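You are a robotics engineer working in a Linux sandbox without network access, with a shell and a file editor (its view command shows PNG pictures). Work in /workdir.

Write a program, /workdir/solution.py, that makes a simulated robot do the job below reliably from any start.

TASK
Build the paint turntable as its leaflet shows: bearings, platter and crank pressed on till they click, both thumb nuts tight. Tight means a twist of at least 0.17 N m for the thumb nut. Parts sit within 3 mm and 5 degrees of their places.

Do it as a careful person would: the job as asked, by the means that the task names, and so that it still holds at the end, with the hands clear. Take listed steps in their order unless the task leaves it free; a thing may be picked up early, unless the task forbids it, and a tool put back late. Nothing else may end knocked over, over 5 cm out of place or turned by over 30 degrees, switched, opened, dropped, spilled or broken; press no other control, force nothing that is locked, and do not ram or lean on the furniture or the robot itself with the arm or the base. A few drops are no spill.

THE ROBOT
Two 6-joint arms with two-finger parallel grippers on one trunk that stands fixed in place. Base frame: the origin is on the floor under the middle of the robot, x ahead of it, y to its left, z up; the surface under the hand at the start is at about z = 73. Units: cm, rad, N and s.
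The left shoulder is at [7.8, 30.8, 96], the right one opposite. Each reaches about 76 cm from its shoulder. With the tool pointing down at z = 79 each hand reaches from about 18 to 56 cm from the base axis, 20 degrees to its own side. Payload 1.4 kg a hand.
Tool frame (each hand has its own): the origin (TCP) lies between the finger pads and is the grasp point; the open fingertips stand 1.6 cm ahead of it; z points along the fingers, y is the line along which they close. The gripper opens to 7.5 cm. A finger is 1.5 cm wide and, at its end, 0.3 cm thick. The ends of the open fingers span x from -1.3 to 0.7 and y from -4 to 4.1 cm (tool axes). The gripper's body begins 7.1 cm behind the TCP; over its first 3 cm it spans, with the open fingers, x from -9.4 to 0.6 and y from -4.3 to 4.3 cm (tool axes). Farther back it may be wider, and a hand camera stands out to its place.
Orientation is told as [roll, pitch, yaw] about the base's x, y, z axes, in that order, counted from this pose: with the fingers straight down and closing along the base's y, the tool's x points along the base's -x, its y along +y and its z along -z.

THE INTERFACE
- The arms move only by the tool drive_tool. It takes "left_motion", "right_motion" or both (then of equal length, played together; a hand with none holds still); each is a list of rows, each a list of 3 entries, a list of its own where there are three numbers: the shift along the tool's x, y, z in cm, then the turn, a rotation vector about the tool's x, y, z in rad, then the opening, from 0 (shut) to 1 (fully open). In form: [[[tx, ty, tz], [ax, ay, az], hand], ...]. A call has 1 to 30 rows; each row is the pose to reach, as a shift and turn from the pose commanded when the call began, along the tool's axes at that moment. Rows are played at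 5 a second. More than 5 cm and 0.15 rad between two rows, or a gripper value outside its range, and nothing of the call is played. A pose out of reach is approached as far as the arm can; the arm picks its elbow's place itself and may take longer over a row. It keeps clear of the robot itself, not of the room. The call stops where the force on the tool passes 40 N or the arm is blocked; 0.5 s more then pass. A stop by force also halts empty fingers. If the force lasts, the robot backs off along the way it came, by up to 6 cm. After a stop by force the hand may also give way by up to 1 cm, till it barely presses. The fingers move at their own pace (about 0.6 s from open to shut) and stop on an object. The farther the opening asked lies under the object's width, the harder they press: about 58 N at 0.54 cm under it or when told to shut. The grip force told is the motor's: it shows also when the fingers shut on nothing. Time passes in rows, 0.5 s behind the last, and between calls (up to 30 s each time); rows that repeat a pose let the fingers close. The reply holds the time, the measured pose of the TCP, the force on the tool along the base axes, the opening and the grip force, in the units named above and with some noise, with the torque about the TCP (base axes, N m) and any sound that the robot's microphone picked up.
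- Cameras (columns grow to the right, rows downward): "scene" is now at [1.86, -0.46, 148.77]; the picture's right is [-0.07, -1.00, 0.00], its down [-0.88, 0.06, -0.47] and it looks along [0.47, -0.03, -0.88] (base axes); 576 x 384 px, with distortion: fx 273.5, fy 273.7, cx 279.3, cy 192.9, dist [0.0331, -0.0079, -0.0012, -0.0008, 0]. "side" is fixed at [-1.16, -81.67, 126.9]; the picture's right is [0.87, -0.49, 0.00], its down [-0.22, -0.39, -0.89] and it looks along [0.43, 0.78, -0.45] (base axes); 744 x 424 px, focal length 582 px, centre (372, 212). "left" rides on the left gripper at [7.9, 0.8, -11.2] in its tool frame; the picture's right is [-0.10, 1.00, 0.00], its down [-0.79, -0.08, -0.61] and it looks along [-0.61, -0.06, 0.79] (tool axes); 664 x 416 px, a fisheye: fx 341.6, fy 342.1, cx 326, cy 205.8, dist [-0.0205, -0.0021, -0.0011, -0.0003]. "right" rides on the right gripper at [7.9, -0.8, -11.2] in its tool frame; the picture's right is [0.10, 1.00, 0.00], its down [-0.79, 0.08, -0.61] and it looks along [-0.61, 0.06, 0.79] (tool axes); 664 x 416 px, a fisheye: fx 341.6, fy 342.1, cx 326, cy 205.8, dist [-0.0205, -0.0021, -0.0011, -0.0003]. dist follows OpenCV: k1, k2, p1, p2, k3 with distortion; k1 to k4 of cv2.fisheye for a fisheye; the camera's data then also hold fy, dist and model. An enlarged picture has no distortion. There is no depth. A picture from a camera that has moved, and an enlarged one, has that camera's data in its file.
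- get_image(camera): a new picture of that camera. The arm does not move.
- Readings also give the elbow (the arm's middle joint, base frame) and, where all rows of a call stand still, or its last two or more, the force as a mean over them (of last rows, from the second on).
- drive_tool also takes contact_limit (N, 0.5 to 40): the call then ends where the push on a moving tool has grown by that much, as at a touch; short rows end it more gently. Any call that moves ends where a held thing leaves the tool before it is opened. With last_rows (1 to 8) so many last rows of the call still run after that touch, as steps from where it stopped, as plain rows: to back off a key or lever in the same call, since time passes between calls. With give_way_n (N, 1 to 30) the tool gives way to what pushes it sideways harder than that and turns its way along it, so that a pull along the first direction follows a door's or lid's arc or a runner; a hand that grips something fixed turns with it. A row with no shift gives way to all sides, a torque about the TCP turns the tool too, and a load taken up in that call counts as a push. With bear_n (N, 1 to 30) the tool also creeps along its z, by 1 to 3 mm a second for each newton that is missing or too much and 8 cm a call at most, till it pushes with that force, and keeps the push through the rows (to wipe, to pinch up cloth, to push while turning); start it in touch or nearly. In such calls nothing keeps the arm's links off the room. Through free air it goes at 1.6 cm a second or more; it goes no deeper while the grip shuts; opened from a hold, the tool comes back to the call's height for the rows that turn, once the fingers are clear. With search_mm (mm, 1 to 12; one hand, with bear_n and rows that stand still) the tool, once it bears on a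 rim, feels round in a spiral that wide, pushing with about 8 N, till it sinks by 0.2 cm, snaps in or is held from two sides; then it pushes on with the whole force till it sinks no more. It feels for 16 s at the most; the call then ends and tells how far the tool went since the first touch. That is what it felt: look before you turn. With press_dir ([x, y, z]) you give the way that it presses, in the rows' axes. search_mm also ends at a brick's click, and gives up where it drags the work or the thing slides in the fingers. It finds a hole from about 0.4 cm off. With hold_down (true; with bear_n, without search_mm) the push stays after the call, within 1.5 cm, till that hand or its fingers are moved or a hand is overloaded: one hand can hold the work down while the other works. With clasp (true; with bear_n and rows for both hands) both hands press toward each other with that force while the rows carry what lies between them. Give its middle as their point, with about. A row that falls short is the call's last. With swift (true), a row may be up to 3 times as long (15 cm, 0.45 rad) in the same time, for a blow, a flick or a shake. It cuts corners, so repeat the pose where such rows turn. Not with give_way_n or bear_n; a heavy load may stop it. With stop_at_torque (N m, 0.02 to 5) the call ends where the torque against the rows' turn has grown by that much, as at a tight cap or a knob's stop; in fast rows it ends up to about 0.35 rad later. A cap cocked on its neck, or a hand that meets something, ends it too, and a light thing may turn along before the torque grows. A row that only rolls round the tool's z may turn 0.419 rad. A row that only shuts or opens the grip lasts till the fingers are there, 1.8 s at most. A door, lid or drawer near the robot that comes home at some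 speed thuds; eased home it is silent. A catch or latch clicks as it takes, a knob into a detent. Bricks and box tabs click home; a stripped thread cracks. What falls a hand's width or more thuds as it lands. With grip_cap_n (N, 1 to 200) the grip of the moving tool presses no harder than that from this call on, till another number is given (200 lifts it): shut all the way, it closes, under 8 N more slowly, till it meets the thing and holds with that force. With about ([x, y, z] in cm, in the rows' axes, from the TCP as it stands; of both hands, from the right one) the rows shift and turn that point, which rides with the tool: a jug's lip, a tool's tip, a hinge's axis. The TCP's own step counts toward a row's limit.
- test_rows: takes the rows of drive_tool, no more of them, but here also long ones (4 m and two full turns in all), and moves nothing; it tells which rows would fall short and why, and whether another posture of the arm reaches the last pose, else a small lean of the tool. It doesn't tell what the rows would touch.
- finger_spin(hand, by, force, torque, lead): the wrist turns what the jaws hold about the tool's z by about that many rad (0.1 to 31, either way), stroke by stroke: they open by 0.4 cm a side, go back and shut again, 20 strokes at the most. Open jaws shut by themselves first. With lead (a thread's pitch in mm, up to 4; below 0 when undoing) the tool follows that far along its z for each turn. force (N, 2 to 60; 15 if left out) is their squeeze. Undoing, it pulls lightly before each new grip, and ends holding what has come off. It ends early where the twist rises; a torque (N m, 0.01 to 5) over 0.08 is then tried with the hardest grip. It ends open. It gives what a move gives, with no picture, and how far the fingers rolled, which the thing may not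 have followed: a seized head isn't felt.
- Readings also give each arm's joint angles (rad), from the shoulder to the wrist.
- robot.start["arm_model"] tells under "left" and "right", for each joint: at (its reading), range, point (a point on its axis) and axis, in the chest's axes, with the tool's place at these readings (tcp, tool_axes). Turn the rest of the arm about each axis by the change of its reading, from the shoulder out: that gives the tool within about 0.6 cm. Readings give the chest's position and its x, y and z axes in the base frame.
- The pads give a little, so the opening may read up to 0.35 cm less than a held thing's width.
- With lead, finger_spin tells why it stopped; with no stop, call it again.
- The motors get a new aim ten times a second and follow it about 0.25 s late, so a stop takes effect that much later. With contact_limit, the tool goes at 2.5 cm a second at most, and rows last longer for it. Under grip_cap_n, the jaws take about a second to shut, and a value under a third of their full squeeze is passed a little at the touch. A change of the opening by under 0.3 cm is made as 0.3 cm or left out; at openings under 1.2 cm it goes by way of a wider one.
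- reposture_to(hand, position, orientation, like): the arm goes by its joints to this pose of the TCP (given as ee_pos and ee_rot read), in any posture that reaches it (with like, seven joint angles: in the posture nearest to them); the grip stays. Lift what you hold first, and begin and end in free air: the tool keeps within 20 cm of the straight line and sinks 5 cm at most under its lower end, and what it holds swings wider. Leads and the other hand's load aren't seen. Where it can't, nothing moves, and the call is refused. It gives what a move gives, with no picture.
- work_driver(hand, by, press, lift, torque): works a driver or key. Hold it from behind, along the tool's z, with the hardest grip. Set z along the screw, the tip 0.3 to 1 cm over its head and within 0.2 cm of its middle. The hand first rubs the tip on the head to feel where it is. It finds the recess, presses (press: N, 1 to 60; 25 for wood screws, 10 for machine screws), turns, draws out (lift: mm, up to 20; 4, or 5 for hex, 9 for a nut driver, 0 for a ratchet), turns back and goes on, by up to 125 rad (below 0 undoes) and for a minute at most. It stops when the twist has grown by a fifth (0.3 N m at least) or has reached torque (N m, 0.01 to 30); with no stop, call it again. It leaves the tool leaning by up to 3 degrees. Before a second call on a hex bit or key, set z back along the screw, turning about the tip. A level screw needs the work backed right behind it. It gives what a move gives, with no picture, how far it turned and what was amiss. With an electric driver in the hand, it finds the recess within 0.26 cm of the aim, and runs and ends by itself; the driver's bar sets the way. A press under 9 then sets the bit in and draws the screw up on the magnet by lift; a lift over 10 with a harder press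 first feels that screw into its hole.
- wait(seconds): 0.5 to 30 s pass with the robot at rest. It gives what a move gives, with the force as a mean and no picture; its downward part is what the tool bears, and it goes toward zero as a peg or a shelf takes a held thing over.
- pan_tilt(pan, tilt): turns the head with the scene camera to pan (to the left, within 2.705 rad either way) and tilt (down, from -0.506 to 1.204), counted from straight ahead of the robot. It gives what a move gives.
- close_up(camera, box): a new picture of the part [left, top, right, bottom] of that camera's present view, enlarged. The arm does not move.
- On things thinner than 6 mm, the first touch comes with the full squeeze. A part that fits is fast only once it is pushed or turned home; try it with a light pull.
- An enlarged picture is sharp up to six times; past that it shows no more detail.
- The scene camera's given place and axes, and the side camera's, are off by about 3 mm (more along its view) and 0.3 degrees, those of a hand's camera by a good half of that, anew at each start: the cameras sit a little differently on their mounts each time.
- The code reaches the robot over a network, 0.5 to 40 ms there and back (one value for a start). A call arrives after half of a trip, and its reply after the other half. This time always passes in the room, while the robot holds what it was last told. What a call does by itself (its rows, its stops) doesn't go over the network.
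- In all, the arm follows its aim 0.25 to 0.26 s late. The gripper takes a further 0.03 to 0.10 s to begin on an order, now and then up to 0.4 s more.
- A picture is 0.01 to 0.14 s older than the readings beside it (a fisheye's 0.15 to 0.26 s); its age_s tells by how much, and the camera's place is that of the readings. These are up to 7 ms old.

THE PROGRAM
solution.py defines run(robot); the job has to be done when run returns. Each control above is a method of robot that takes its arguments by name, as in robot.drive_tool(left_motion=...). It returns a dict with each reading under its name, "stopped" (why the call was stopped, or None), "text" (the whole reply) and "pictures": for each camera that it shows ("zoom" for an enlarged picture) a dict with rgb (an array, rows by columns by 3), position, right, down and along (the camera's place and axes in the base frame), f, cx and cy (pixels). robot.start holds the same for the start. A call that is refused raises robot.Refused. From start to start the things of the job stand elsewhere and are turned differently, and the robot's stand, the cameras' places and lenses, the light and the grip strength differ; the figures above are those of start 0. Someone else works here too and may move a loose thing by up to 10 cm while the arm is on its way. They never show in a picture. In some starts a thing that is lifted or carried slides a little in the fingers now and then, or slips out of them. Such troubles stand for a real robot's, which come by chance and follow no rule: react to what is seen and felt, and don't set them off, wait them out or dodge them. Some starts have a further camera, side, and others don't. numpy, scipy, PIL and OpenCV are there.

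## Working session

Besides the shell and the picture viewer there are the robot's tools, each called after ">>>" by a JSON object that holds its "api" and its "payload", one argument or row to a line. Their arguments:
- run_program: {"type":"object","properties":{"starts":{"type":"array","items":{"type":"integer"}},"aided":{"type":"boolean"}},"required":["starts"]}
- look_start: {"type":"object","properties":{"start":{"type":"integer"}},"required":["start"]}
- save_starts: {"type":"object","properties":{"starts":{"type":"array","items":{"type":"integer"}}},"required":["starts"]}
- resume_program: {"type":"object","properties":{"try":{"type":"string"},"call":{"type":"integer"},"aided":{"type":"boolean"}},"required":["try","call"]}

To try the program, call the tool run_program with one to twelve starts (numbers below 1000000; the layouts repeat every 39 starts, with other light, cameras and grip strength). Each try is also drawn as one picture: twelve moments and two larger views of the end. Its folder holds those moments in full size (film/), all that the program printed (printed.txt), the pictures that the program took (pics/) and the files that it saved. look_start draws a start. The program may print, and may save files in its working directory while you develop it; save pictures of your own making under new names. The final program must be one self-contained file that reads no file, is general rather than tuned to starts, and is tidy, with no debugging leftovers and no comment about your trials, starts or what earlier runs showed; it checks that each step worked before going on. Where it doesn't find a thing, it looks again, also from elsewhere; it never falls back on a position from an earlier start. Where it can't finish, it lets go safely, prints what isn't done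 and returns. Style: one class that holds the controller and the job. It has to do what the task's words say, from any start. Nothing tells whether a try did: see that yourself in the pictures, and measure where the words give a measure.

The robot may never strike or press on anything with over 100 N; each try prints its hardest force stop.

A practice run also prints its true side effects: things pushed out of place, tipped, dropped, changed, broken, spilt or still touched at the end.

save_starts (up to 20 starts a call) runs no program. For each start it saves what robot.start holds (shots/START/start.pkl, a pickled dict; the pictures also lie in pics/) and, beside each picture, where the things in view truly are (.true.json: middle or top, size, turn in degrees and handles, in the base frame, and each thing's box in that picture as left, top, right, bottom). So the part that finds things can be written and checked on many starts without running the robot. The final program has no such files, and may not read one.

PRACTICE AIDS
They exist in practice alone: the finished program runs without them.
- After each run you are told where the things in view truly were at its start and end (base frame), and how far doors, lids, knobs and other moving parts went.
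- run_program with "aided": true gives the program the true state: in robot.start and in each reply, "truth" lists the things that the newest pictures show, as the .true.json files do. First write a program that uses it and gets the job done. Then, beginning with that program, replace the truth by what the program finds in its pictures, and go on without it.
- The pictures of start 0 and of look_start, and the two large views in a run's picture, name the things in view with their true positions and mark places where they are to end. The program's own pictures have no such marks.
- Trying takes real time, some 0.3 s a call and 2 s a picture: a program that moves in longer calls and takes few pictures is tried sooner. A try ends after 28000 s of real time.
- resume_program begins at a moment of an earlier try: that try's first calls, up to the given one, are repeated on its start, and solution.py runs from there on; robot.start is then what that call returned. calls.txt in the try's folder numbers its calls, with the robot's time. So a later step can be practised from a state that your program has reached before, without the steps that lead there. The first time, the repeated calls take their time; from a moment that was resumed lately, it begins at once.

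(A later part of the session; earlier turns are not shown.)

```bash
cd /workdir && cat src/55_looking* src/60_handling*
```

```text
    # ------------------------------------------------------------ looking

    def look(self, arm, point, radius):
        """An enlarged picture from the hand's camera of what lies within radius of a point."""
        self.settle(arm)
        lens, camera = self.lenses[arm.name], self.tool_of(arm) @ arm.mount
        ray = apply(inv(camera), point)
        middle = [lens['cx'], lens['cy']] + lens['f'] * np.arctan2(norm(ray[:2]), ray[2]) * ray[:2] / norm(ray[:2])
        size = np.array(lens['rgb'].shape[1::-1])
        half = int(np.clip(lens['f'] * np.arctan2(radius, norm(ray)), 56, 195))
        middle = np.clip(middle, half, size - half).astype(int)
        reply = self.robot.close_up(camera=arm.name, box=[int(edge) for edge in (*(middle - half), *(middle + half))])
        self.clicked |= 'snap' in reply['text']
        return make_view(reply['pictures']['zoom'], camera)

    def own_fingers(self, arm):
        return [(self.tool_of(arm), fingers(arm.width) + PALM[:1])]

    def fitted(self, *kinds):
        return [part for part in self.parts if part.seat is not None and part.kind in (kinds or KIT)]

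    def loose(self, *kinds):
        return [part for part in self.parts if part.seat is None and part.kind in (kinds or KIT)]

    def assembly(self, gears=(), without=None):
        """The patches of the base and of what is fitted to it, each with what may hide it; of the gears only these."""
        covered = self.fitted(COVER)
        shown = [(part, each) for part in self.fitted(BEARING, SLEEVE, NUT) + list(gears) for each in part.kind.patches[:2]]
        if covered:
            shown += [(covered[0], COVER.patches[0])] + [(gear, SHAFT_ENDS[GEARS.index(gear.kind)]) for gear in self.fitted(*GEARS)]
        areas = [(part, [apply(part.seat, piece) for piece in each.pieces], each.tone) for part, each in shown if part is not without]
        areas += [(None, each.pieces, each.tone) for each in BASE.patches[:2]]
        for x, post in zip(STUDS, POSTS):
            sleeved = any(sleeve.seat[0, 3] == x for sleeve in self.fitted(SLEEVE))
            areas.append((POSTS, [np.maximum(post, [-np.inf, -np.inf, 2.8 if covered else 2 * sleeved])], ANY))
        solids = [(part, apply(part.seat, piece)) for part in self.fitted() for piece in part.kind.bulk]
        solids += [(POSTS, post) for post in POSTS]
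        return [patch(pieces, tone, [solid for part, solid in solids if part is not owner
                                     and solid[:, 2].max() > np.vstack(pieces)[:, 2].min() + (0.1 if owner is None else 0.9)])
                for owner, pieces, tone in areas]

    def set_base(self, place):
        self.base.place = level(place)
        self.base.place[2, 3] = TABLE + 1.6
        for part in self.fitted():
            part.place = self.base.place @ part.seat

    def scene_view(self, pan, tilt):
        """A sharp picture of the table from the head, with both arms out of the way."""
        self.park(self.arms)
        self.take_readings(self.robot.pan_tilt(pan=pan, tilt=tilt))
        x, y = int(self.lenses['scene']['cx']), int(self.lenses['scene']['cy'])
        boxes = [[x + left, y + top, x + left + 150, y + top + 100] for top in (-97, -3) for left in (-210, -75, 60)]
        return mosaic([self.robot.close_up(camera='scene', box=box)['pictures']['zoom'] for box in boxes])

    def missing(self):
        """The parts of the kit whose places are not known."""
        wanted = list(KIT)
        for part in [self.base] * bool(self.base) + self.parts:
            wanted.remove(part.kind)
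        return wanted

    def collect(self, view, tones, on_base=False, decoys=()):
        """Adds the missing parts that a view shows on the table, or on the base as well; decoys are passed over."""
        work = [part for part in [self.base, *self.fitted()] if part]
        known = solids_of([*decoys, *self.loose()])
        known += solids_of(self.fitted(*self.missing())) + [(self.base.place, POSTS)] if on_base else solids_of(work)
        barred = (self.clutter >= WALL) | areas_over(self.clutter >= 3, 60)
        ground = raised(WALL * barred, self.fixtures + solids_of(work) * on_base)
        for part in find_kit(view, tones, self.missing(), known, ground, 0 if self.fixtures else 1.2):
            if part.kind is BASE:
                self.base = part
                self.set_base(part.place)
            else:
                self.parts.append(part)

    def survey(self, head=HEAD_POSES[0]):
        """Finds the base, the loose parts and the clutter anew."""
        view = self.scene_view(*head)
        tones = against_table(view)
        if self.base:
            turns = [self.base.place @ spin(turn) for turn in np.arange(-10, 11) * 3 * DEG]
            match = fit(view, turns, self.assembly(), 11, [1, 1, 0.1, 0.003, 0.003, 0.04])
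            if match.score > BASE.least and norm(apply(match.place, PLATE[0]) - apply(self.base.place, PLATE[0]), axis=1).max() > 1.2:
                self.set_base(match.place)
        self.parts = self.fitted()
        self.collect(view, tones, decoys=[part for k, part in enumerate(self.absent)
                                          if sum(norm((part.place - other.place)[:2, 3]) < 1 for other in self.absent[:k]) > 1])
        if not self.base:
            raise Setback('the base is not in sight')
        self.clutter, self.bare = clutter_map(view, tones, solids_of([self.base, *self.parts]))

    def view_from_above(self, arm, centre, swing=0.0, tip=0.0):
        """Takes the hand's camera to where it overlooks a point. Returns whether the arm can do that."""
        bearing, ray = np.arctan2(*(centre - arm.points[0])[1::-1]), np.array([-np.sin(0.35), 0, np.cos(0.35)])
        choices = np.array([(distance, tilt, share) for distance in (25, 29, 34, 40, 48)
                            for tilt in np.arange(6) * 0.15 for share in (1, 0.6, 0.3)])
        tools = np.array([tool_pose(centre, bearing + swing * share, tilt) @ pose(-arm.mount[:3, 3] - distance * ray)
                          for distance, tilt, share in choices])
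        angles, room = solve_joints(arm, tools, offset=arm.offset)
        distances, heights = gaps(self.obstacles(), tools, hand_points(7.5))
        costs = choices[:, 0] / 10 + 2 * np.abs(choices[:, 1] - tip) - 2 * choices[:, 2]
        costs[(room < 0.1) | (heights.min(1) < 8.5) | (distances.min(1) < 3)] = np.inf
        costs[platform_gaps(arm, angles, hand_points(7.5)) < 1] = np.inf
        if np.isfinite(costs.min()):
            self.travel(arm, angles[costs.argmin()], 7.5)
        return np.isfinite(costs.min())

    def calibrate(self, arm):
        """Finds the camera's seat from the fingers, and the joints' offsets from several views of the base."""
        prior, seen = self.base.place, []
        for swing, tip in ((0, 0), (-0.8, 0.15), (0, 0.55), (0.8, 0.15)):
            if not self.view_from_above(arm, prior[:3, 3], swing, tip):
                continue
            if not seen:
                view, tool = self.look(arm, self.tool_of(arm)[:3, 3], 5.5), self.tool_of(arm)
                match = fit(view, [tool], [patch(fingers(arm.width), DARK)], 0.6, [0.2, 0.2, 0.2, 0.003, 0.003, 0.003])
                if match.score > 0.35:
                    arm.mount = inv(match.place) @ tool @ arm.mount
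            view = self.look(arm, prior[:3, 3], 14)
            turns = (0,) if seen else (0, -0.05, 0.05, -0.1, 0.1)
            match = fit(view, [self.base.place @ spin(turn) for turn in turns], self.assembly(), 4,
                        [2, 2, 2, 0.06, 0.06, 0.06], self.own_fingers(arm))
            if match.score > 0.29:
                seen.append((arm.read.copy(), inv(self.tool_of(arm)) @ match.place))
                arm.offset, place = joint_offsets(arm, seen, prior)
                self.set_base(place)
        if len(seen) < 2:
            raise Setback(f'the {arm.name} camera does not find the base')
        arm.origin += prior[:3, 3] - place[:3, 3]
        self.set_base(pose(prior[:3, 3] - place[:3, 3]) @ place)

    # ------------------------------------------------------------ choosing grips

    def nearly_seated(self, step):
        """The lowest pose in which the hand has to have room around a step's part."""
        return lifted(self.base.place @ step.seat, 0.9 if step.kind is BEARING else 0.3)

    def seating_costs(self, step, arm, grips, obstacles):
        """For each grip, the cost of the best way to hold the part at its seat."""
        kind, goal = step.kind, self.nearly_seated(step)
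        if kind is COVER:
            return rate(arm, goal @ inv(grips), kind.hold.width + 1, obstacles)[0]
        holds = np.array([spin(turn) @ grip_pose(kind, kind.hold.places[0], (kind.hold.headings or [0])[0], tilt)
                          for tilt in TILTS for turn in np.arange(24) * 15 * DEG])
        costs = rate(arm, goal @ holds, kind.hold.width + 1, obstacles)[0].reshape(len(TILTS), -1).min(1)
        return costs[np.abs(upright_tilt(grips)[:, None] - TILTS).argmin(1)]

    def grip_costs(self, arm, part, tools, opening, obstacles):
        """What it costs to take a part in each of these tool poses: room, a view of it, and grips that have failed."""
        costs, angles = rate(arm, tools, opening, obstacles)
        middle, eyes = apply(part.place, part.kind.middle), (tools @ arm.mount)[:, :3, 3]
        costs += 0.3 * norm(angles - arm.read, axis=1)
        costs += 6 * out_of_sight(obstacles, middle, eyes + 1.6 * UP) + 20 * out_of_sight(obstacles, middle, eyes + HOVER * UP)
        for earlier in self.tried:
            if earlier.part.kind is part.kind and earlier.arm is arm:
                costs += 14 * np.exp(-(((tools - earlier.tool) / [0.8, 0.8, 0.8, 2.5]) ** 2).sum((1, 2)))
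        return costs

    def plan(self, part, step=None):
        """The cheapest arm and grip that take a part straight to a step's seat, or else to a spot on the table."""
        best, obstacles = SimpleNamespace(part=part, cost=np.inf), self.obstacles(part)
        groups = standing_grips(part) + ([] if step else lying_grips(part))
        groups += [(tools, width, width + 0.9, extra + 9) for tools, width, opening, extra in groups if opening < width + 2]
        for tools, width, opening, extra in groups:
            grips, wanted, tools = inv(tools) @ part.place, tools, off_table(tools, opening, part)
            extra = extra + (np.maximum((tools - wanted)[:, 2, 3] - 0.3, 0) / 0.15) ** 2
            if part.kind is COVER:
                extra += np.abs(carried(inv(grips), PAD[None])[:, 0, 0])
            if part.kind is CRANK and extra.min() < best.cost:
                extra += 60 * runs_into(part, tools, opening)
            if step:
                extra += (upright_tilt(grips) / 0.3) ** 2
            else:
                leans = least_lean(grips)
                extra += np.where(leans < part.kind.hold.settles, 10 * leans, 16 + 10 * leans * upside_down(part))
                extra += (np.arccos(-tools[:, 2, 2]) / 0.6) ** 2
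            for arm in self.arms:
                if extra.min() > best.cost:
                    break
                costs = extra + self.grip_costs(arm, part, tools, opening, obstacles)
                if step and costs.min() < best.cost:
                    costs += self.seating_costs(step, arm, grips, obstacles)
                k = costs.argmin()
                if costs[k] < best.cost:
                    best = SimpleNamespace(part=part, cost=costs[k], arm=arm, tool=tools[k], width=width, opening=opening)
        return best

    # ------------------------------------------------------------ picking up and putting down

    def see_part(self, arm, part, reach):
        """Measures a loose part with the hand's camera."""
        kind, middle = part.kind, apply(part.place, part.kind.middle)
        view = self.look(arm, middle, norm(np.ptp(kind.corners, axis=0)) / 2 + reach)
        guesses = [part.place]
        if kind in GEARS and reach > 1:
            guesses += [part.place @ spin(kind.period * share) for share in (1 / 3, 2 / 3)]
        if kind is NUT and reach > 1:
            guesses.append(part.place @ pose(kind.middle, (np.pi, 0, 0)) @ pose(-kind.middle))
        free = kind in GEARS + [CRANK] or lean(part.place) > 0.1
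        spread = [0.7, 0.7, 0.5, 0.1, 0.1, 0.1] if free else [0.7, 0.7, 0.2, 0.02, 0.02, 0.1]
        nearer = [other for other in [self.base, *self.parts] if other is not part and in_front(other, middle, view.camera[:3, 3])]
        blockers = self.own_fingers(arm) + solids_of(nearer)
        match = fit(view, guesses, kind.patches, reach, spread, blockers)
        if match.score < 0.4 and reach > 1 and kind is not COVER:
            floor = apply(part.place, kind.corners)[:, 2].min()
            for turns in attitudes(kind, 0):
                guesses = [resting(view, kind, turn, middle, floor) for turn in turns]
                other = fit(view, guesses, kind.patches, reach, [0.7, 0.7, 0.5, 0.1, 0.1, 0.1], blockers)
                match = other if other.score > max(match.score + 0.08, 0.38) else match
        if match.score < (0.22 if kind is COVER else 0.3):
            self.absent.append(part)
            raise Setback(f'the {kind.name} is not where it was')
        part.place = match.place

    def see_grip(self, arm, view, slack):
        """Measures how the held part sits in the hand; slack, about 1 for a fresh grip, is how much of a slide to expect."""
        tool, kind = self.tool_of(arm), arm.held.kind
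        spread = np.array([0.3, 0.1, 0.3, 0.005, 0.05, 0.01] if kind is COVER else [0.3, 0.3, 0.3, 0.06, 0.06, 0.08])
        match = fit(view, [tool @ arm.grip], kind.patches, 0.4 + 0.6 * slack, slack * spread, self.own_fingers(arm))
        if match.score < 0.8 * arm.clarity:
            guesses = [tool @ pose(PAD, (0, turn, 0)) @ pose(-PAD) @ arm.grip for turn in (0, -0.15, 0.15, -0.3, 0.3)]
            slid = fit(view, guesses, kind.patches, 1.3, 1.5 * spread, self.own_fingers(arm))
            match = slid if slid.score > match.score + 0.04 else match
        if match.score < (0.15 if kind is COVER else 0.2):
            raise Setback(f'the {kind.name} is not seen in the hand')
        arm.grip, arm.clarity = inv(tool) @ match.place, match.score

    def check_hold(self, arm):
        if abs(arm.width - arm.span) > 0.45:
            raise Setback(f'the {arm.held.kind.name} is not in the fingers')

    def close_in(self, arm, point, leeway):
        """Brings the pads to a point in fine steps; they may end too low by leeway."""
        for _ in range(3):
            miss = point - apply(self.tool_of(arm), PAD)
            if miss[2] < -1:
                raise Setback("something is in the fingers' way")
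            if norm(miss[:2]) < 0.12 and -0.12 < miss[2] < leeway:
                return
            self.nudge(arm, PAD, point, tolerance=0.08)
            miss = point - apply(self.tool_of(arm), PAD)
            if not -0.12 < miss[2] < leeway:
                self.lower(arm, -miss[2])

    def pick(self, plan):
        """Takes a part as planned, corrected by what the hand's camera shows on the way.

        Returns False, with the hand empty, if the part turns out to lie another way and needs a new plan.
        """
        arm, part, kind, opening = plan.arm, plan.part, plan.part.kind, plan.opening
        planned, obstacles = part.place, self.obstacles(part)
        self.tried.append(plan)
        self.hover(arm, plan.tool, HOVER, opening=opening)
        for reach, height in ((2.5, 1.6), (0.6, 0)):
            eye = (self.tool_of(arm) @ arm.mount)[None, :3, 3]
            if height or not out_of_sight(obstacles, apply(part.place, kind.middle), eye)[0]:
                self.see_part(arm, part, reach)
            tool = off_table(moved_with(kind, plan.tool, planned, part.place), opening, part)[0]
            change = inv(planned) @ part.place
            if height and ((norm(twist(change)[3:]) if kind.hold.headings else lean(change)) > 14 * DEG
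                           or rate(arm, tool[None], opening, obstacles)[0][0] > plan.cost + 25):
                return False
            if norm((tool - self.tool_of(arm))[:2, 3]) > 0.5:
                self.glide(arm, pose((*(tool - self.tool_of(arm))[:2, 3], 0)) @ self.tool_of(arm))
            self.glide(arm, lifted(tool, height), 5)
        self.close_in(arm, apply(tool, PAD), 0.2 if kind in GEARS else 0.5)
        self.relax(arm, 0, 3)
        if arm.width > plan.width + 0.1:
            self.settle(arm)
        if abs(arm.width - plan.width) > 0.45:
            self.relax(arm, opening, 3)
            raise Setback(f'the fingers miss the {kind.name}')
        if kind is COVER and not self.fixtures:
            self.fixtures.append((part.place, COVER_REST))
        arm.held, arm.span, arm.clarity = part, plan.width, 0.5
        arm.grip = squared(kind, inv(self.tool_of(arm)) @ part.place, apply(inv(planned) @ plan.tool, PAD))
        self.rise(arm)
        self.check_hold(arm)
        middle = apply(self.tool_of(arm) @ arm.grip, kind.middle)
        self.see_grip(arm, self.look(arm, middle, norm(np.ptp(kind.corners, axis=0)) / 2 + 0.4), 1)
        return True

    def let_go(self, arm):
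        self.relax(arm)
        self.relax(arm, arm.width + 1, 2)
        part, arm.held = arm.held, None
        part.place = self.tool_of(arm) @ arm.grip

    def put_down_poses(self, arm, away):
        """Tool poses that set the held part on free spots, and their costs; away rules out the spot that it came from.

        It is set upright if the grip allows that, on its side if it was upside down, and else as it lay.
        """
        part, kind, tool, heights = arm.held, arm.held.kind, self.tool_of(arm), self.heights()
        taken = raised(np.maximum(heights, ~self.bare), solids_of([part]) * away)
        room = cv2.distanceTransform((taken == 0).astype(np.uint8), cv2.DIST_L2, 5) * CELL
        spots = GRID[::10, ::10][((room > 2.8) & (np.abs(GRID - [41, -5]) < [20, 40]).all(2))[::10, ::10]]
        spots = spots[np.argsort(norm(spots - (tool + self.base.place)[:2, 3] / 2, axis=1))[:70]]
        tilts = np.unique(np.clip(upright_tilt(arm.grip) / DEG, [-8, -20, -26, -34, -44], [24, 36, 43, 50, 58])) * DEG
        turns = [tool_pose((0, 0, 0), 0, tilt) for tilt in tilts] + [pose(turn=twist(part.place @ inv(arm.grip))[3:])]
        leans = np.array([lean(turn @ arm.grip) for turn in turns])
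        tipping = np.where(leans < kind.hold.settles + 2 * DEG, 12 * leans,
                           20 + 40 * np.abs(leans - (88 * DEG if upside_down(part) else lean(part.place))))
        turns = np.array([spin(yaw) @ turn for turn in turns for yaw in np.arange(18) * 20 * DEG])
        tools = np.tile(turns, (len(spots), 1, 1, 1))
        tools[..., :2, 3] = spots[:, None] - (turns @ arm.grip @ pose(kind.middle))[:, :2, 3]
        tools[..., 2, 3] = [TABLE - apply(turn @ arm.grip, kind.corners)[:, 2].min() for turn in turns]
        clear = off_table(tools, arm.span + 1)
        around = room[cell_of(carried(clear, apply(arm.grip, skin(kind.bulk, 1.5))))].min(1)
        costs = (10 * (clear[:, 2, 3] - tools[..., 2, 3].ravel()) + np.tile(np.repeat(tipping, 18), len(spots))
                 + 8 * np.exp(-around / 1.5) + 0.1 * norm(clear[:, :2, 3] - tool[:2, 3], axis=1))
        chosen = (around > 1) & (costs < 36)
        return clear[chosen], costs[chosen] + rate(arm, clear[chosen], arm.span + 1, widened(heights))[0]

    def plan_put_down(self, arm, step):
        """The tool's pose that sets the held part down where it is handy for a step, if there is one."""
        kind, tried, best = arm.held.kind, [], (np.inf, None)
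        tools, costs = self.put_down_poses(arm, step is None)
        for k in np.argsort(costs):
            if costs[k] > best[0] - 3 or len(tried) > 30 or np.isinf(costs[k]):
                break
            part = SimpleNamespace(kind=kind, place=tools[k] @ arm.grip)
            if not overturned(part):
                part.place = pose((*part.place[:2, 3], TABLE)) @ spin(heading(inv(swung(part.place)) @ part.place))
            marks = apply(part.place, [[6 * (kind in (COVER, CRANK)), 0, 0], [0, 0, 6]])
            if all(norm(marks - others, axis=1).max() > 5 for others in tried):
                tried.append(marks)
                onward = self.plan(part, None if overturned(part) else step).cost if step else 0
                best = min(best, (costs[k] + min(onward, 100), k))
        if best[1] is None:
            raise Setback(f'there is no room for the {kind.name}')
        return tools[best[1]]

    def put_down(self, arm, step=None):
        tool = self.plan_put_down(arm, step)
        self.hover(arm, tool, 4)
        self.glide(arm, lifted(tool, 0.5), 5)
        self.lower(arm, (self.tool_of(arm) - tool)[2, 3] + 0.2, 1)
        self.let_go(arm)
        self.relax(arm, opening_for(arm.span) + 0.6, 2)
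        self.rise(arm, speed=6)

    # ------------------------------------------------------------ getting hold of the next part

    def set_aside(self, parts, step=None):
        """Sets the handiest of these parts down on a free spot, or first a neighbour that leaves no room for the hand.

        Returns the kind of part that was moved, if any.
        """
        plan = min((self.plan(part) for part in parts), key=lambda plan: plan.cost)
        if plan.cost > CROWDED:
            others = [self.plan(other) for other in self.loose()
                      if other is not plan.part and norm((other.place - plan.part.place)[:2, 3]) < 7]
            others = [other for other in others if other.cost < CROWDED]
            if others:
                plan, step = min(others, key=lambda other: norm((other.part.place - plan.part.place)[:2, 3])), None
        if plan.cost > 2 * CROWDED:
            self.absent.append(plan.part)
            raise Setback(f'the {plan.part.kind.name} is out of reach')
        if not self.pick(plan):
            return None
        self.put_down(plan.arm, step)
        self.survey()
        return plan.part.kind

    def search(self, kind):
        """Looks for a part from above with the hands' cameras, and then under the parts that could hide it."""
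        for x, y, radius in ((*self.base.place[:2, 3], 16), (36, -22, 30), (58, -22, 30), (58, 12, 30), (36, 12, 30)):
            arm = self.arms[int(y > 0)]
            if not self.loose(kind) and self.view_from_above(arm, np.array([x, y, TABLE])):
                view = self.look(arm, [x, y, TABLE], radius)
                for on_base in (False, True):
                    self.collect(view, against_table(view), on_base)
        moved = []
        while not self.loose(kind):
            parts = [part for part in self.loose(*GEARS, PLATTER)
                     if part.kind not in moved and self.clutter[cell_of(part.place[:3, 3])] == 0]
            if not parts or len(moved) > 6:
                raise Setback(f'no {kind.name} is in sight')
            moved.append(self.set_aside([part for part in parts if part.kind in GEARS] or parts))

    def fetch(self, step):
        """Takes a part for a step in a grip that reaches its seat, and returns the arm that has it."""
        for attempt in range(7):
            if not self.loose(step.kind):
                self.search(step.kind)
            plan = min((self.plan(part, step) for part in self.loose(step.kind)), key=lambda plan: plan.cost)
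            if plan.cost > 30 or step.kind is PLATTER and not attempt and lean(plan.tool) < 152 * DEG:
                self.set_aside(self.loose(step.kind), step)
            elif self.pick(plan):
                return plan.arm
        raise Setback(f'no grip takes the {step.kind.name} to its place')
```

```bash
cd /workdir && cat src/65_placing* src/70_fitting* src/75_nuts* src/80_job* src/90_run*
```

```text
    # ------------------------------------------------------------ putting in place

    def see_base(self, arm, view, guess, reach, spread, without=None):
        """Measures the base, and how the gears on it are turned."""
        tool = self.tool_of(arm)
        blockers = self.own_fingers(arm) + ([(tool @ arm.grip, arm.held.kind.bulk)] if arm.held else [])
        match, gears = fit(view, [guess], self.assembly((), without), reach, spread, blockers), []
        for gear in [] if self.fitted(COVER) else self.fitted(*GEARS):
            if gear is without or norm(gear.place[:2, 3] - tool[:2, 3]) > 9:
                continue
            turns = [match.place @ gear.seat @ spin(gear.kind.period * share) for share in (0, 0.25, 0.5, 0.75)]
            teeth = fit(view, turns, gear.kind.patches, 0.4, [0.2, 0.2, 0.05, 0.01, 0.01, 0.1], blockers)
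            if teeth.score > 0.3 and teeth.count > 50:
                gear.seat = pose(gear.seat[:3, 3]) @ spin(heading(inv(match.place) @ teeth.place))
                gears.append(gear)
        if gears:
            match = fit(view, [match.place], self.assembly(gears, without), 0.4, spread, blockers)
        if match.score < 0.19:
            raise Setback('the base is not where it was')
        self.set_base(match.place)
        return match.place

    def look_at_work(self, arm):
        return self.look(arm, apply(self.tool_of(arm), PAD + [1.5, 0, 1]), 12 if arm.held and arm.held.kind is COVER else 7.5)

    def observe(self, arm, base, roughly=False):
        """Measures the held part and the base in one picture. Returns the base's pose and the part's pose on it."""
        self.check_hold(arm)
        view = self.look_at_work(arm)
        self.see_grip(arm, view, 0.6 if roughly else 0.2)
        reach, spread = (1.5, [0.5, 0.5, 0.3, 0.01, 0.01, 0.02]) if roughly else (0.5, [0.12, 0.12, 0.1, 0.005, 0.005, 0.005])
        base = self.see_base(arm, view, base, reach, spread)
        return base, inv(base) @ self.tool_of(arm) @ arm.grip

    def carry_to(self, arm, step):
        """Brings the held part over its seat, turned as suits the arm and its camera best."""
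        kind = step.kind
        turns = [0] if kind is COVER else np.arange(36) * 10 * DEG
        holds = np.array([spin(turn) @ inv(arm.grip) for turn in turns])
        tools = self.nearly_seated(step) @ holds
        costs, angles = rate(arm, tools, kind.hold.width + 1, self.obstacles())
        over = self.base.place @ pose((step.seat[0, 3], 0, step.entry + 2.3)) @ holds
        costs[solve_joints(arm, over, angles, arm.offset)[1] < 0.03] = np.inf
        if kind in KEYED:
            costs += 0.5 * np.minimum(np.max([np.roll(costs, k) for k in range(-3, 4)], 0), 60)
        k = np.argmin(costs + 0.2 * norm(angles - arm.read, axis=1) + 1.5 * (tools[:, :3, 1] @ self.base.place[:3, 1]) ** 2)
        if np.isinf(costs[k]):
            raise Setback(f'the {kind.name} does not reach its place in this grip')
        self.travel(arm, solve_joints(arm, over[k], angles[k], arm.offset)[0][0])

    def come_beside(self, arm, step):
        """Sets a held gear down beside its neighbour with a tooth facing a gap, so that they can mesh sideways."""
        kind, base = step.kind, self.base.place
        neighbour, = self.fitted(GEARS[GEARS.index(kind) - 1])
        beside = np.array([step.seat[0, 3] + 0.55, 0, step.entry + 0.18])
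        for attempt in range(5):
            base, local = self.observe(arm, base, attempt == 0)
            turn = wrap((0.5 - heading(neighbour.seat) / neighbour.kind.period) * kind.period - heading(local), kind.period)
            if (np.abs(local[:3, 3] - beside) < [0.3, 0.15, 0.15]).all() and abs(turn) < 0.06:
                return
            if local[2, 3] > 1.4:
                self.glide(arm, base @ pose(beside + 0.7 * UP) @ spin(heading(local) + turn) @ inv(arm.grip), 4)
            self.glide(arm, base @ pose(beside) @ spin(heading(local) + turn) @ inv(arm.grip), 3, free=False)

    def line_up(self, arm, step):
        """Sets the held part just over the mouth of its seat, by the camera. Returns what was seen there last."""
        kind, base = step.kind, self.base.place
        gap = 0.12 if kind in GEARS[1:] else 0.55 if kind is COVER else 0.35
        for attempt in range(8):
            base, local = self.observe(arm, base, attempt == 0 and kind not in GEARS[1:])
            now, turn = base @ local, wrap(-heading(local)) if kind is COVER else None
            mouth = base @ pose((step.seat[0, 3], 0, step.entry)) @ spin(heading(local) + (turn or 0))
            arc = self.speeds_of(arm, now[:3, 3])[:3, 1]
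            arc /= arc[2]
            above = now[2, 3] - mouth[2, 3]
            miss, turn_miss = norm(mouth[:3, 3] + above * arc - now[:3, 3]), 9 * abs(turn or 0)
            if above < -0.1 and miss < 0.25 and kind in GEARS[1:]:
                break
            if abs(above - gap - 0.1) > 0.3 or miss > 0.45 or turn_miss > 0.3 or lean(local) > (0.02 if kind is COVER else 0.04):
                self.glide(arm, pose(gap * arc) @ mouth @ inv(arm.grip), 4)
                turn = turn and wrap(heading(mouth) - heading(self.tool_of(arm) @ arm.grip))
            elif max(miss, turn_miss) < 0.05 + 0.008 * attempt:
                break
            self.nudge(arm, arm.grip[:3, 3], mouth[:3, 3], turn, 9)
        return base, inv(base) @ self.tool_of(arm) @ arm.grip

    def sink(self, arm, base, step, height, turn=None):
        """Takes the held part to a height on its seat's axis, and to a heading if one is given."""
        if turn is None:
            turn = 0 if step.kind is COVER else heading(inv(base) @ self.tool_of(arm) @ arm.grip)
        self.glide(arm, base @ pose((step.seat[0, 3], 0, height)) @ spin(turn) @ inv(arm.grip), 3, free=False)

    def wiggle(self, arm):
        """Circles the wrist ever wider while the held part bears on a rim, till it drops."""
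        top, centre, turns = self.tool_of(arm)[2, 3], arm.aim, np.arange(10) * np.pi / 4
        for radius in (1.4, 2.0, 2.7, 3.4, 4.2):
            self.play(arm, [centre + np.r_[0, 0, 0, np.cos(turn), np.sin(turn), 0] * radius * DEG for turn in turns] + [centre])
            if self.tool_of(arm)[2, 3] < top - 0.2:
                return

    def twist_in(self, arm, base, step, local):
        """Turns a socket to and fro, as far as the hand has room, while it bears on its hexagon, till it drops."""
        turns = heading(local) + 12 * DEG * np.arange(-4, 5)
        tools = np.array([base @ pose((step.seat[0, 3], 0, step.entry - 0.5)) @ spin(turn) @ inv(arm.grip) for turn in turns])
        costs, angles = rate(arm, tools, arm.width, self.obstacles())
        free = (costs < CROWDED) & (np.abs(angles - arm.read).max(1) < 1.2)
        for k in (5, 6, 7, 8, 4, 3, 2, 1, 0):
            if free[min(k, 4):max(k, 4) + 1].all():
                self.sink(arm, base, step, step.entry - 0.9, turns[k])
                if (inv(base) @ self.tool_of(arm) @ arm.grip)[2, 3] < step.entry - 0.6:
                    return

    def enter(self, arm, step):
        """Starts the held part on its seat. Returns the base's pose."""
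        keyed = step.kind in KEYED
        started = step.entry - (0.5 if keyed else 0.25 if step.kind in (SLEEVE, NUT) else 0.35)
        for attempt in range(3 + 2 * keyed):
            if keyed or not attempt:
                self.carry_to(arm, step)
            if step.kind in GEARS[1:]:
                self.come_beside(arm, step)
            base, local = self.line_up(arm, step)
            self.lower(arm, max(local[2, 3] - step.entry + 0.1, 0), 1.0)
            for stalled in (False, True):
                if stalled:
                    self.twist_in(arm, base, step, local) if keyed else self.wiggle(arm)
                self.sink(arm, base, step, step.entry - 0.75 - 0.15 * keyed)
                base, local = self.observe(arm, base)
                beside = norm((local - step.seat)[:2, 3]) > 0.7
                if self.clicked or local[2, 3] < started and not beside:
                    return base
                if beside:
                    break
            self.rise(arm, max(1.2 + keyed, step.entry + 0.9 - local[2, 3]), 4)
        raise Setback(f'the {step.kind.name} does not go on')

    def push(self, arm, point, force):
        """Presses down through a point of the tool for a moment, and eases off again within the same call."""
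        light, firm = (self.pushing(arm, apply(self.tool_of(arm), point), each) for each in (2, force))
        rows = self.paced(arm, [firm], 15)
        self.play(arm, rows + [firm] * 2 + list(np.linspace(firm, light, len(rows) + 1)[1:]) + [light])

    def push_home(self, arm, point, forces):
        """Presses harder and harder until something clicks."""
        for force in forces:
            if not self.clicked:
                self.push(arm, point, force)
        self.relax(arm)

    def leave(self, arm, step):
        """Lets go of the held part on its seat."""
        kind, part = step.kind, arm.held
        self.let_go(arm)
        turn = 0 if kind is COVER else heading(inv(self.base.place) @ part.place)
        step.part, part.seat = part, lifted(step.seat, 0.55 * (kind is NUT)) @ spin(turn)
        self.set_base(self.base.place)

    def place(self, arm, step):
        """Puts the held part on its seat, and checks it there unless it has clicked."""
        if step.kind is BEARING:
            self.carry_to(arm, step)
            self.lower(arm, self.line_up(arm, step)[1][2, 3] + 0.2, 1)
        else:
            base = self.enter(arm, step)
            if step.kind in KEYED:
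                self.push_home(arm, arm.grip[:3, 3], (14, 21, 28))
            elif step.kind is not NUT:
                self.sink(arm, base, step, step.seat[2, 3] - 0.1)
        self.leave(arm, step)
        self.rise(arm, 2.5)
        if not self.clicked:
            self.inspect(arm, step)

    def see_seat(self, arm, step):
        """Measures a part that was put in place. Returns the base's pose, and the part's pose on it if it is seen."""
        kind, part = step.kind, step.part
        view = self.look(arm, apply(part.place, kind.middle), 12 if kind is COVER else 7.5)
        base = self.see_base(arm, view, self.base.place, 0.8, [0.3, 0.3, 0.2, 0.01, 0.01, 0.03], part)
        turns = (0, kind.period / 3, -kind.period / 3) if kind in GEARS else (0, 0.3, -0.3) if kind is CRANK else (0,)
        match = fit(view, [base @ part.seat @ spin(turn) for turn in turns], kind.patches, 0.5,
                    [0.03, 0.03, 0.4, 0.03, 0.03, 0.1 if len(turns) > 1 else 0.01], self.own_fingers(arm))
        return base, inv(base) @ match.place if match.score > (0.17 if kind is COVER else 0.25) else None

    def inspect(self, arm, step):
        """Checks that a part sits at its place, and returns the base's pose."""
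        step.doubted = True
        base, local = self.see_seat(arm, step)
        if sits(step, local):
            height, turn = (local - step.seat)[2, 3] * (step.kind is NUT), heading(local) * (step.kind is not COVER)
            step.part.seat = lifted(step.seat, height) @ spin(turn)
        elif step.turns < THREADED:
            raise Setback(f'the {step.kind.name} does not sit at its place')
        step.doubted = False
        return base

    def second_opinion(self, step):
        """Looks from above at a part that failed its check, and takes it for loose if it fails again."""
        part = step.part
        for arm in sorted(self.arms, key=lambda arm: norm(arm.points[0] - part.place[:3, 3])):
            if step.doubted and self.view_from_above(arm, part.place[:3, 3]):
                base, local = self.see_seat(arm, step)
                step.doubted = False
                if not sits(step, local) and step.turns < THREADED:
                    step.part, step.turns, part.seat = None, 0.0, None
                    if local is None:
                        self.survey()
                    else:
                        part.place = base @ local

    def reach_over(self, part, top):
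        """Brings the hand that suits best over a fitted part, with the fingertips toward this height on it."""
        holds = np.array([tool_pose((0, 0, top + 0.6), turn, tilt) @ pose((0, 0, -1.6))
                          for tilt in TILTS[2:] for turn in np.arange(24) * 15 * DEG])
        tools, obstacles, options = part.place @ holds, self.obstacles(), []
        for arm in self.arms:
            costs, angles = rate(arm, tools, 1.6, obstacles)
            costs += (np.arccos(-tools[:, 2, 2]) / 0.3) ** 2 + 1.5 * norm(angles - arm.read, axis=1)
            options.append((costs.min(), arm, tools[costs.argmin()], angles[costs.argmin()]))
        cost, arm, tool, angles = min(options, key=lambda option: option[0])
        if np.isinf(cost):
            raise Setback(f'the {part.kind.name} is out of reach')
        self.hover(arm, tool, 0.8, angles, 1.6)
        return arm, tool

    def press(self, step):
        """Presses a part that lies on its seat till it clicks, with a fingertip on either side of its middle."""
        part = step.part
        top = part.kind.pieces[0][:, 2].max() + 0.1
        arm, tool = self.reach_over(part, top)
        tip = np.array([np.clip(0.04 - 12 * tool[2, 0], -0.52, 0.6), 0, 1.6])
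        for _ in range(3):
            point = apply(self.inspect(arm, step) @ part.seat, [0, 0, top])
            arc = self.speeds_of(arm, point)[:3, 1]
            self.glide(arm, pose(point + 0.35 * arc / arc[2] - apply(tool, tip)) @ tool, 4)
            self.nudge(arm, tip, point, tolerance=0.06)
            self.lower(arm, (apply(self.tool_of(arm), tip) - point)[2] + 0.05, 3)
            self.push_home(arm, tip, (14, 21, 27, 32))
            self.rise(arm, 1.4)
            if self.clicked:
                return
        raise Setback(f'the {part.kind.name} does not click')

    # ------------------------------------------------------------ the thumb nuts

    def plan_strokes(self, step):
        """The arm and the grips, in clockwise order, with which a nut is turned best."""
        obstacles, best = self.obstacles(step.part), SimpleNamespace(cost=np.inf)
        for arm in self.arms:
            for tilt in TILTS[2:]:
                holds = np.array([lifted(grip_pose(NUT, 0, -k * STROKE_STEP, tilt), 0.22) for k in range(48)])
                costs, angles = rate(arm, self.base.place @ step.seat @ holds, STROKE_OPENING, obstacles)
                for count in (21, 17, 13, 9, 7, 5):
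                    runs = (np.arange(48)[:, None] + np.arange(count)) % 48
                    totals = costs[runs].max(1) + 60 / count + (tilt / 0.25) ** 2 + 2 * np.abs(angles[runs, 5].mean(1))
                    totals[np.abs(np.diff(angles[runs], axis=1)).max((1, 2)) > 0.4] = np.inf
                    k = totals.argmin()
                    if totals[k] + self.parked(arm) < best.cost:
                        best = SimpleNamespace(arm=arm, cost=totals[k] + self.parked(arm), holds=holds[runs[k]], angles=angles[runs[k]])
        if np.isinf(best.cost):
            raise Setback('the thumb nut is out of reach')
        return best

    def stroke(self, arm, path, opening, squeeze, force=0.0, speed=14):
        """Shuts or opens the fingers and then turns the hand along a path while it bears down with a force."""
        jacobians = forward(arm, path + arm.offset)[1]
        way = np.sign(np.gradient(path, axis=0)) * (np.ptp(path, axis=0) > 0.15 * DEG)
        aims = path + arm.sag + way * arm.friction - force * jacobians[:, 2] / STIFFNESS
        self.play(arm, [arm.aim] + self.paced(arm, aims, speed), opening, squeeze)

    def twist_on(self, arm, point):
        """The torque in N m that the hand reads against a clockwise turn about the vertical through a point."""
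        lever = (self.tool_of(arm)[:3, 3] - point) / 100
        return (self.reply[arm.name + '_wrist_torque'] + np.cross(lever, self.reply[arm.name + '_wrist_force']))[2]

    def firm_stroke(self, arm, step, path, centre):
        """Turns a nut bit by bit, bearing down to keep the base still, and notes the twist beyond the idle reading."""
        force = min(13, 7 * DEG / np.abs(self.speeds_of(arm, centre)[2] / STIFFNESS).max())
        while len(path) > 1 and not tight(step.twists):
            count = 1 if max(step.twists[-4:], default=0) > 0.12 else 3
            self.stroke(arm, path[:count + 1], 0, FULL_GRIP, force, 6)
            step.twists.append(self.twist_on(arm, centre) - np.median(step.idle or [0.14]))
            path = path[count:]
        self.relax(arm)

    def screw_down(self, step):
        """Runs a nut down with light strokes, in which the pads would slip, and tightens it with firm ones."""
        plan = self.plan_strokes(step)
        arm, part, sweep = plan.arm, step.part, (len(plan.holds) - 1) * STROKE_STEP / (2 * np.pi)
        self.hover(arm, self.base.place @ step.seat @ plan.holds[0], 2.5, plan.angles[0], STROKE_OPENING)
        for _ in range(int(10 / sweep)):
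            nut = self.inspect(arm, step) @ pose(part.seat[:3, 3])
            path, back = (solve_joints(arm, lifted(nut, height) @ plan.holds, plan.angles, arm.offset)[0] for height in (0, 0.8))
            self.glide(arm, nut @ plan.holds[0], 4)
            if step.turns < 6.5 and not step.twists and (part.seat - step.seat)[2, 3] > 0.18:
                self.stroke(arm, path, 0, 8, 2)
                step.idle.append(self.twist_on(arm, nut[:3, 3]))
            else:
                self.firm_stroke(arm, step, path, nut[:3, 3])
            step.turns += sweep
            if tight(step.twists):
                part.seat = step.seat
                self.relax(arm, STROKE_OPENING, 2)
                self.rise(arm, 2.5)
                return
            self.stroke(arm, np.vstack([arm.read, back[::-1]]), STROKE_OPENING, 8)
        raise Setback('the thumb nut does not get tight')

    # ------------------------------------------------------------ the job

    def prepare(self):
        self.survey()
        for arm in self.arms[::-1]:
            self.calibrate(arm)

    def carry_out(self, step):
        if step.doubted:
            self.second_opinion(step)
        if not step.part:
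            self.place(self.fetch(step), step)
        if step.kind is NUT and not tight(step.twists):
            self.screw_down(step)
        if step.kind in CLICKING and not self.clicked:
            self.press(step)
        for arm in self.arms:
            if not self.parked(arm):
                self.rise(arm, 3)

    def free_hands(self):
        """Lifts the hands off whatever they touch, and sets down what they still hold."""
        for arm in self.arms:
            if self.parked(arm):
                continue
            if arm.held and self.clicked:
                self.leave(arm, self.step)
            self.relax(arm, 0 if arm.held else arm.width + 1, 3)
            if arm.width < 0.3:
                arm.held = None
            lowest = apply(self.tool_of(arm), hand_points(arm.width))[:, 2].min()
            if lowest < TABLE + 8:
                self.rise(arm, min(TABLE + 9 - lowest, HOVER), 5)
            self.anchor(arm)
            if arm.held:
                self.put_down(arm)

    def persist(self, action, *arguments):
        """Carries out an action; after a setback it frees the hands, looks afresh and tries again."""
        for attempt, head in enumerate(HEAD_POSES):
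            try:
                if attempt:
                    self.free_hands()
                    self.survey(head)
                action(*arguments)
                return True
            except (Setback, self.robot.Refused) as reason:
                print(f'Setback: {reason}.')
        return False

    def build(self):
        if self.persist(self.prepare):
            for step in self.steps:
                self.step, self.clicked, self.tried, self.absent = step, False, [], []
                for arm in self.arms:
                    arm.berth = 0.0
                step.done = self.persist(self.carry_out, step)
                if not step.done:
                    break
        for _ in range(3):
            try:
                if not all(step.done for step in self.steps):
                    self.free_hands()
                self.park(self.arms)
                break
            except (Setback, self.robot.Refused) as reason:
                print(f'Setback: {reason}.')
        undone = [step.kind.name for step in self.steps if not step.done]
        print('Not done: ' + ', '.join(undone) + '.' if undone else 'The turntable is built.')


def run(robot):
    Builder(robot).build()
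```

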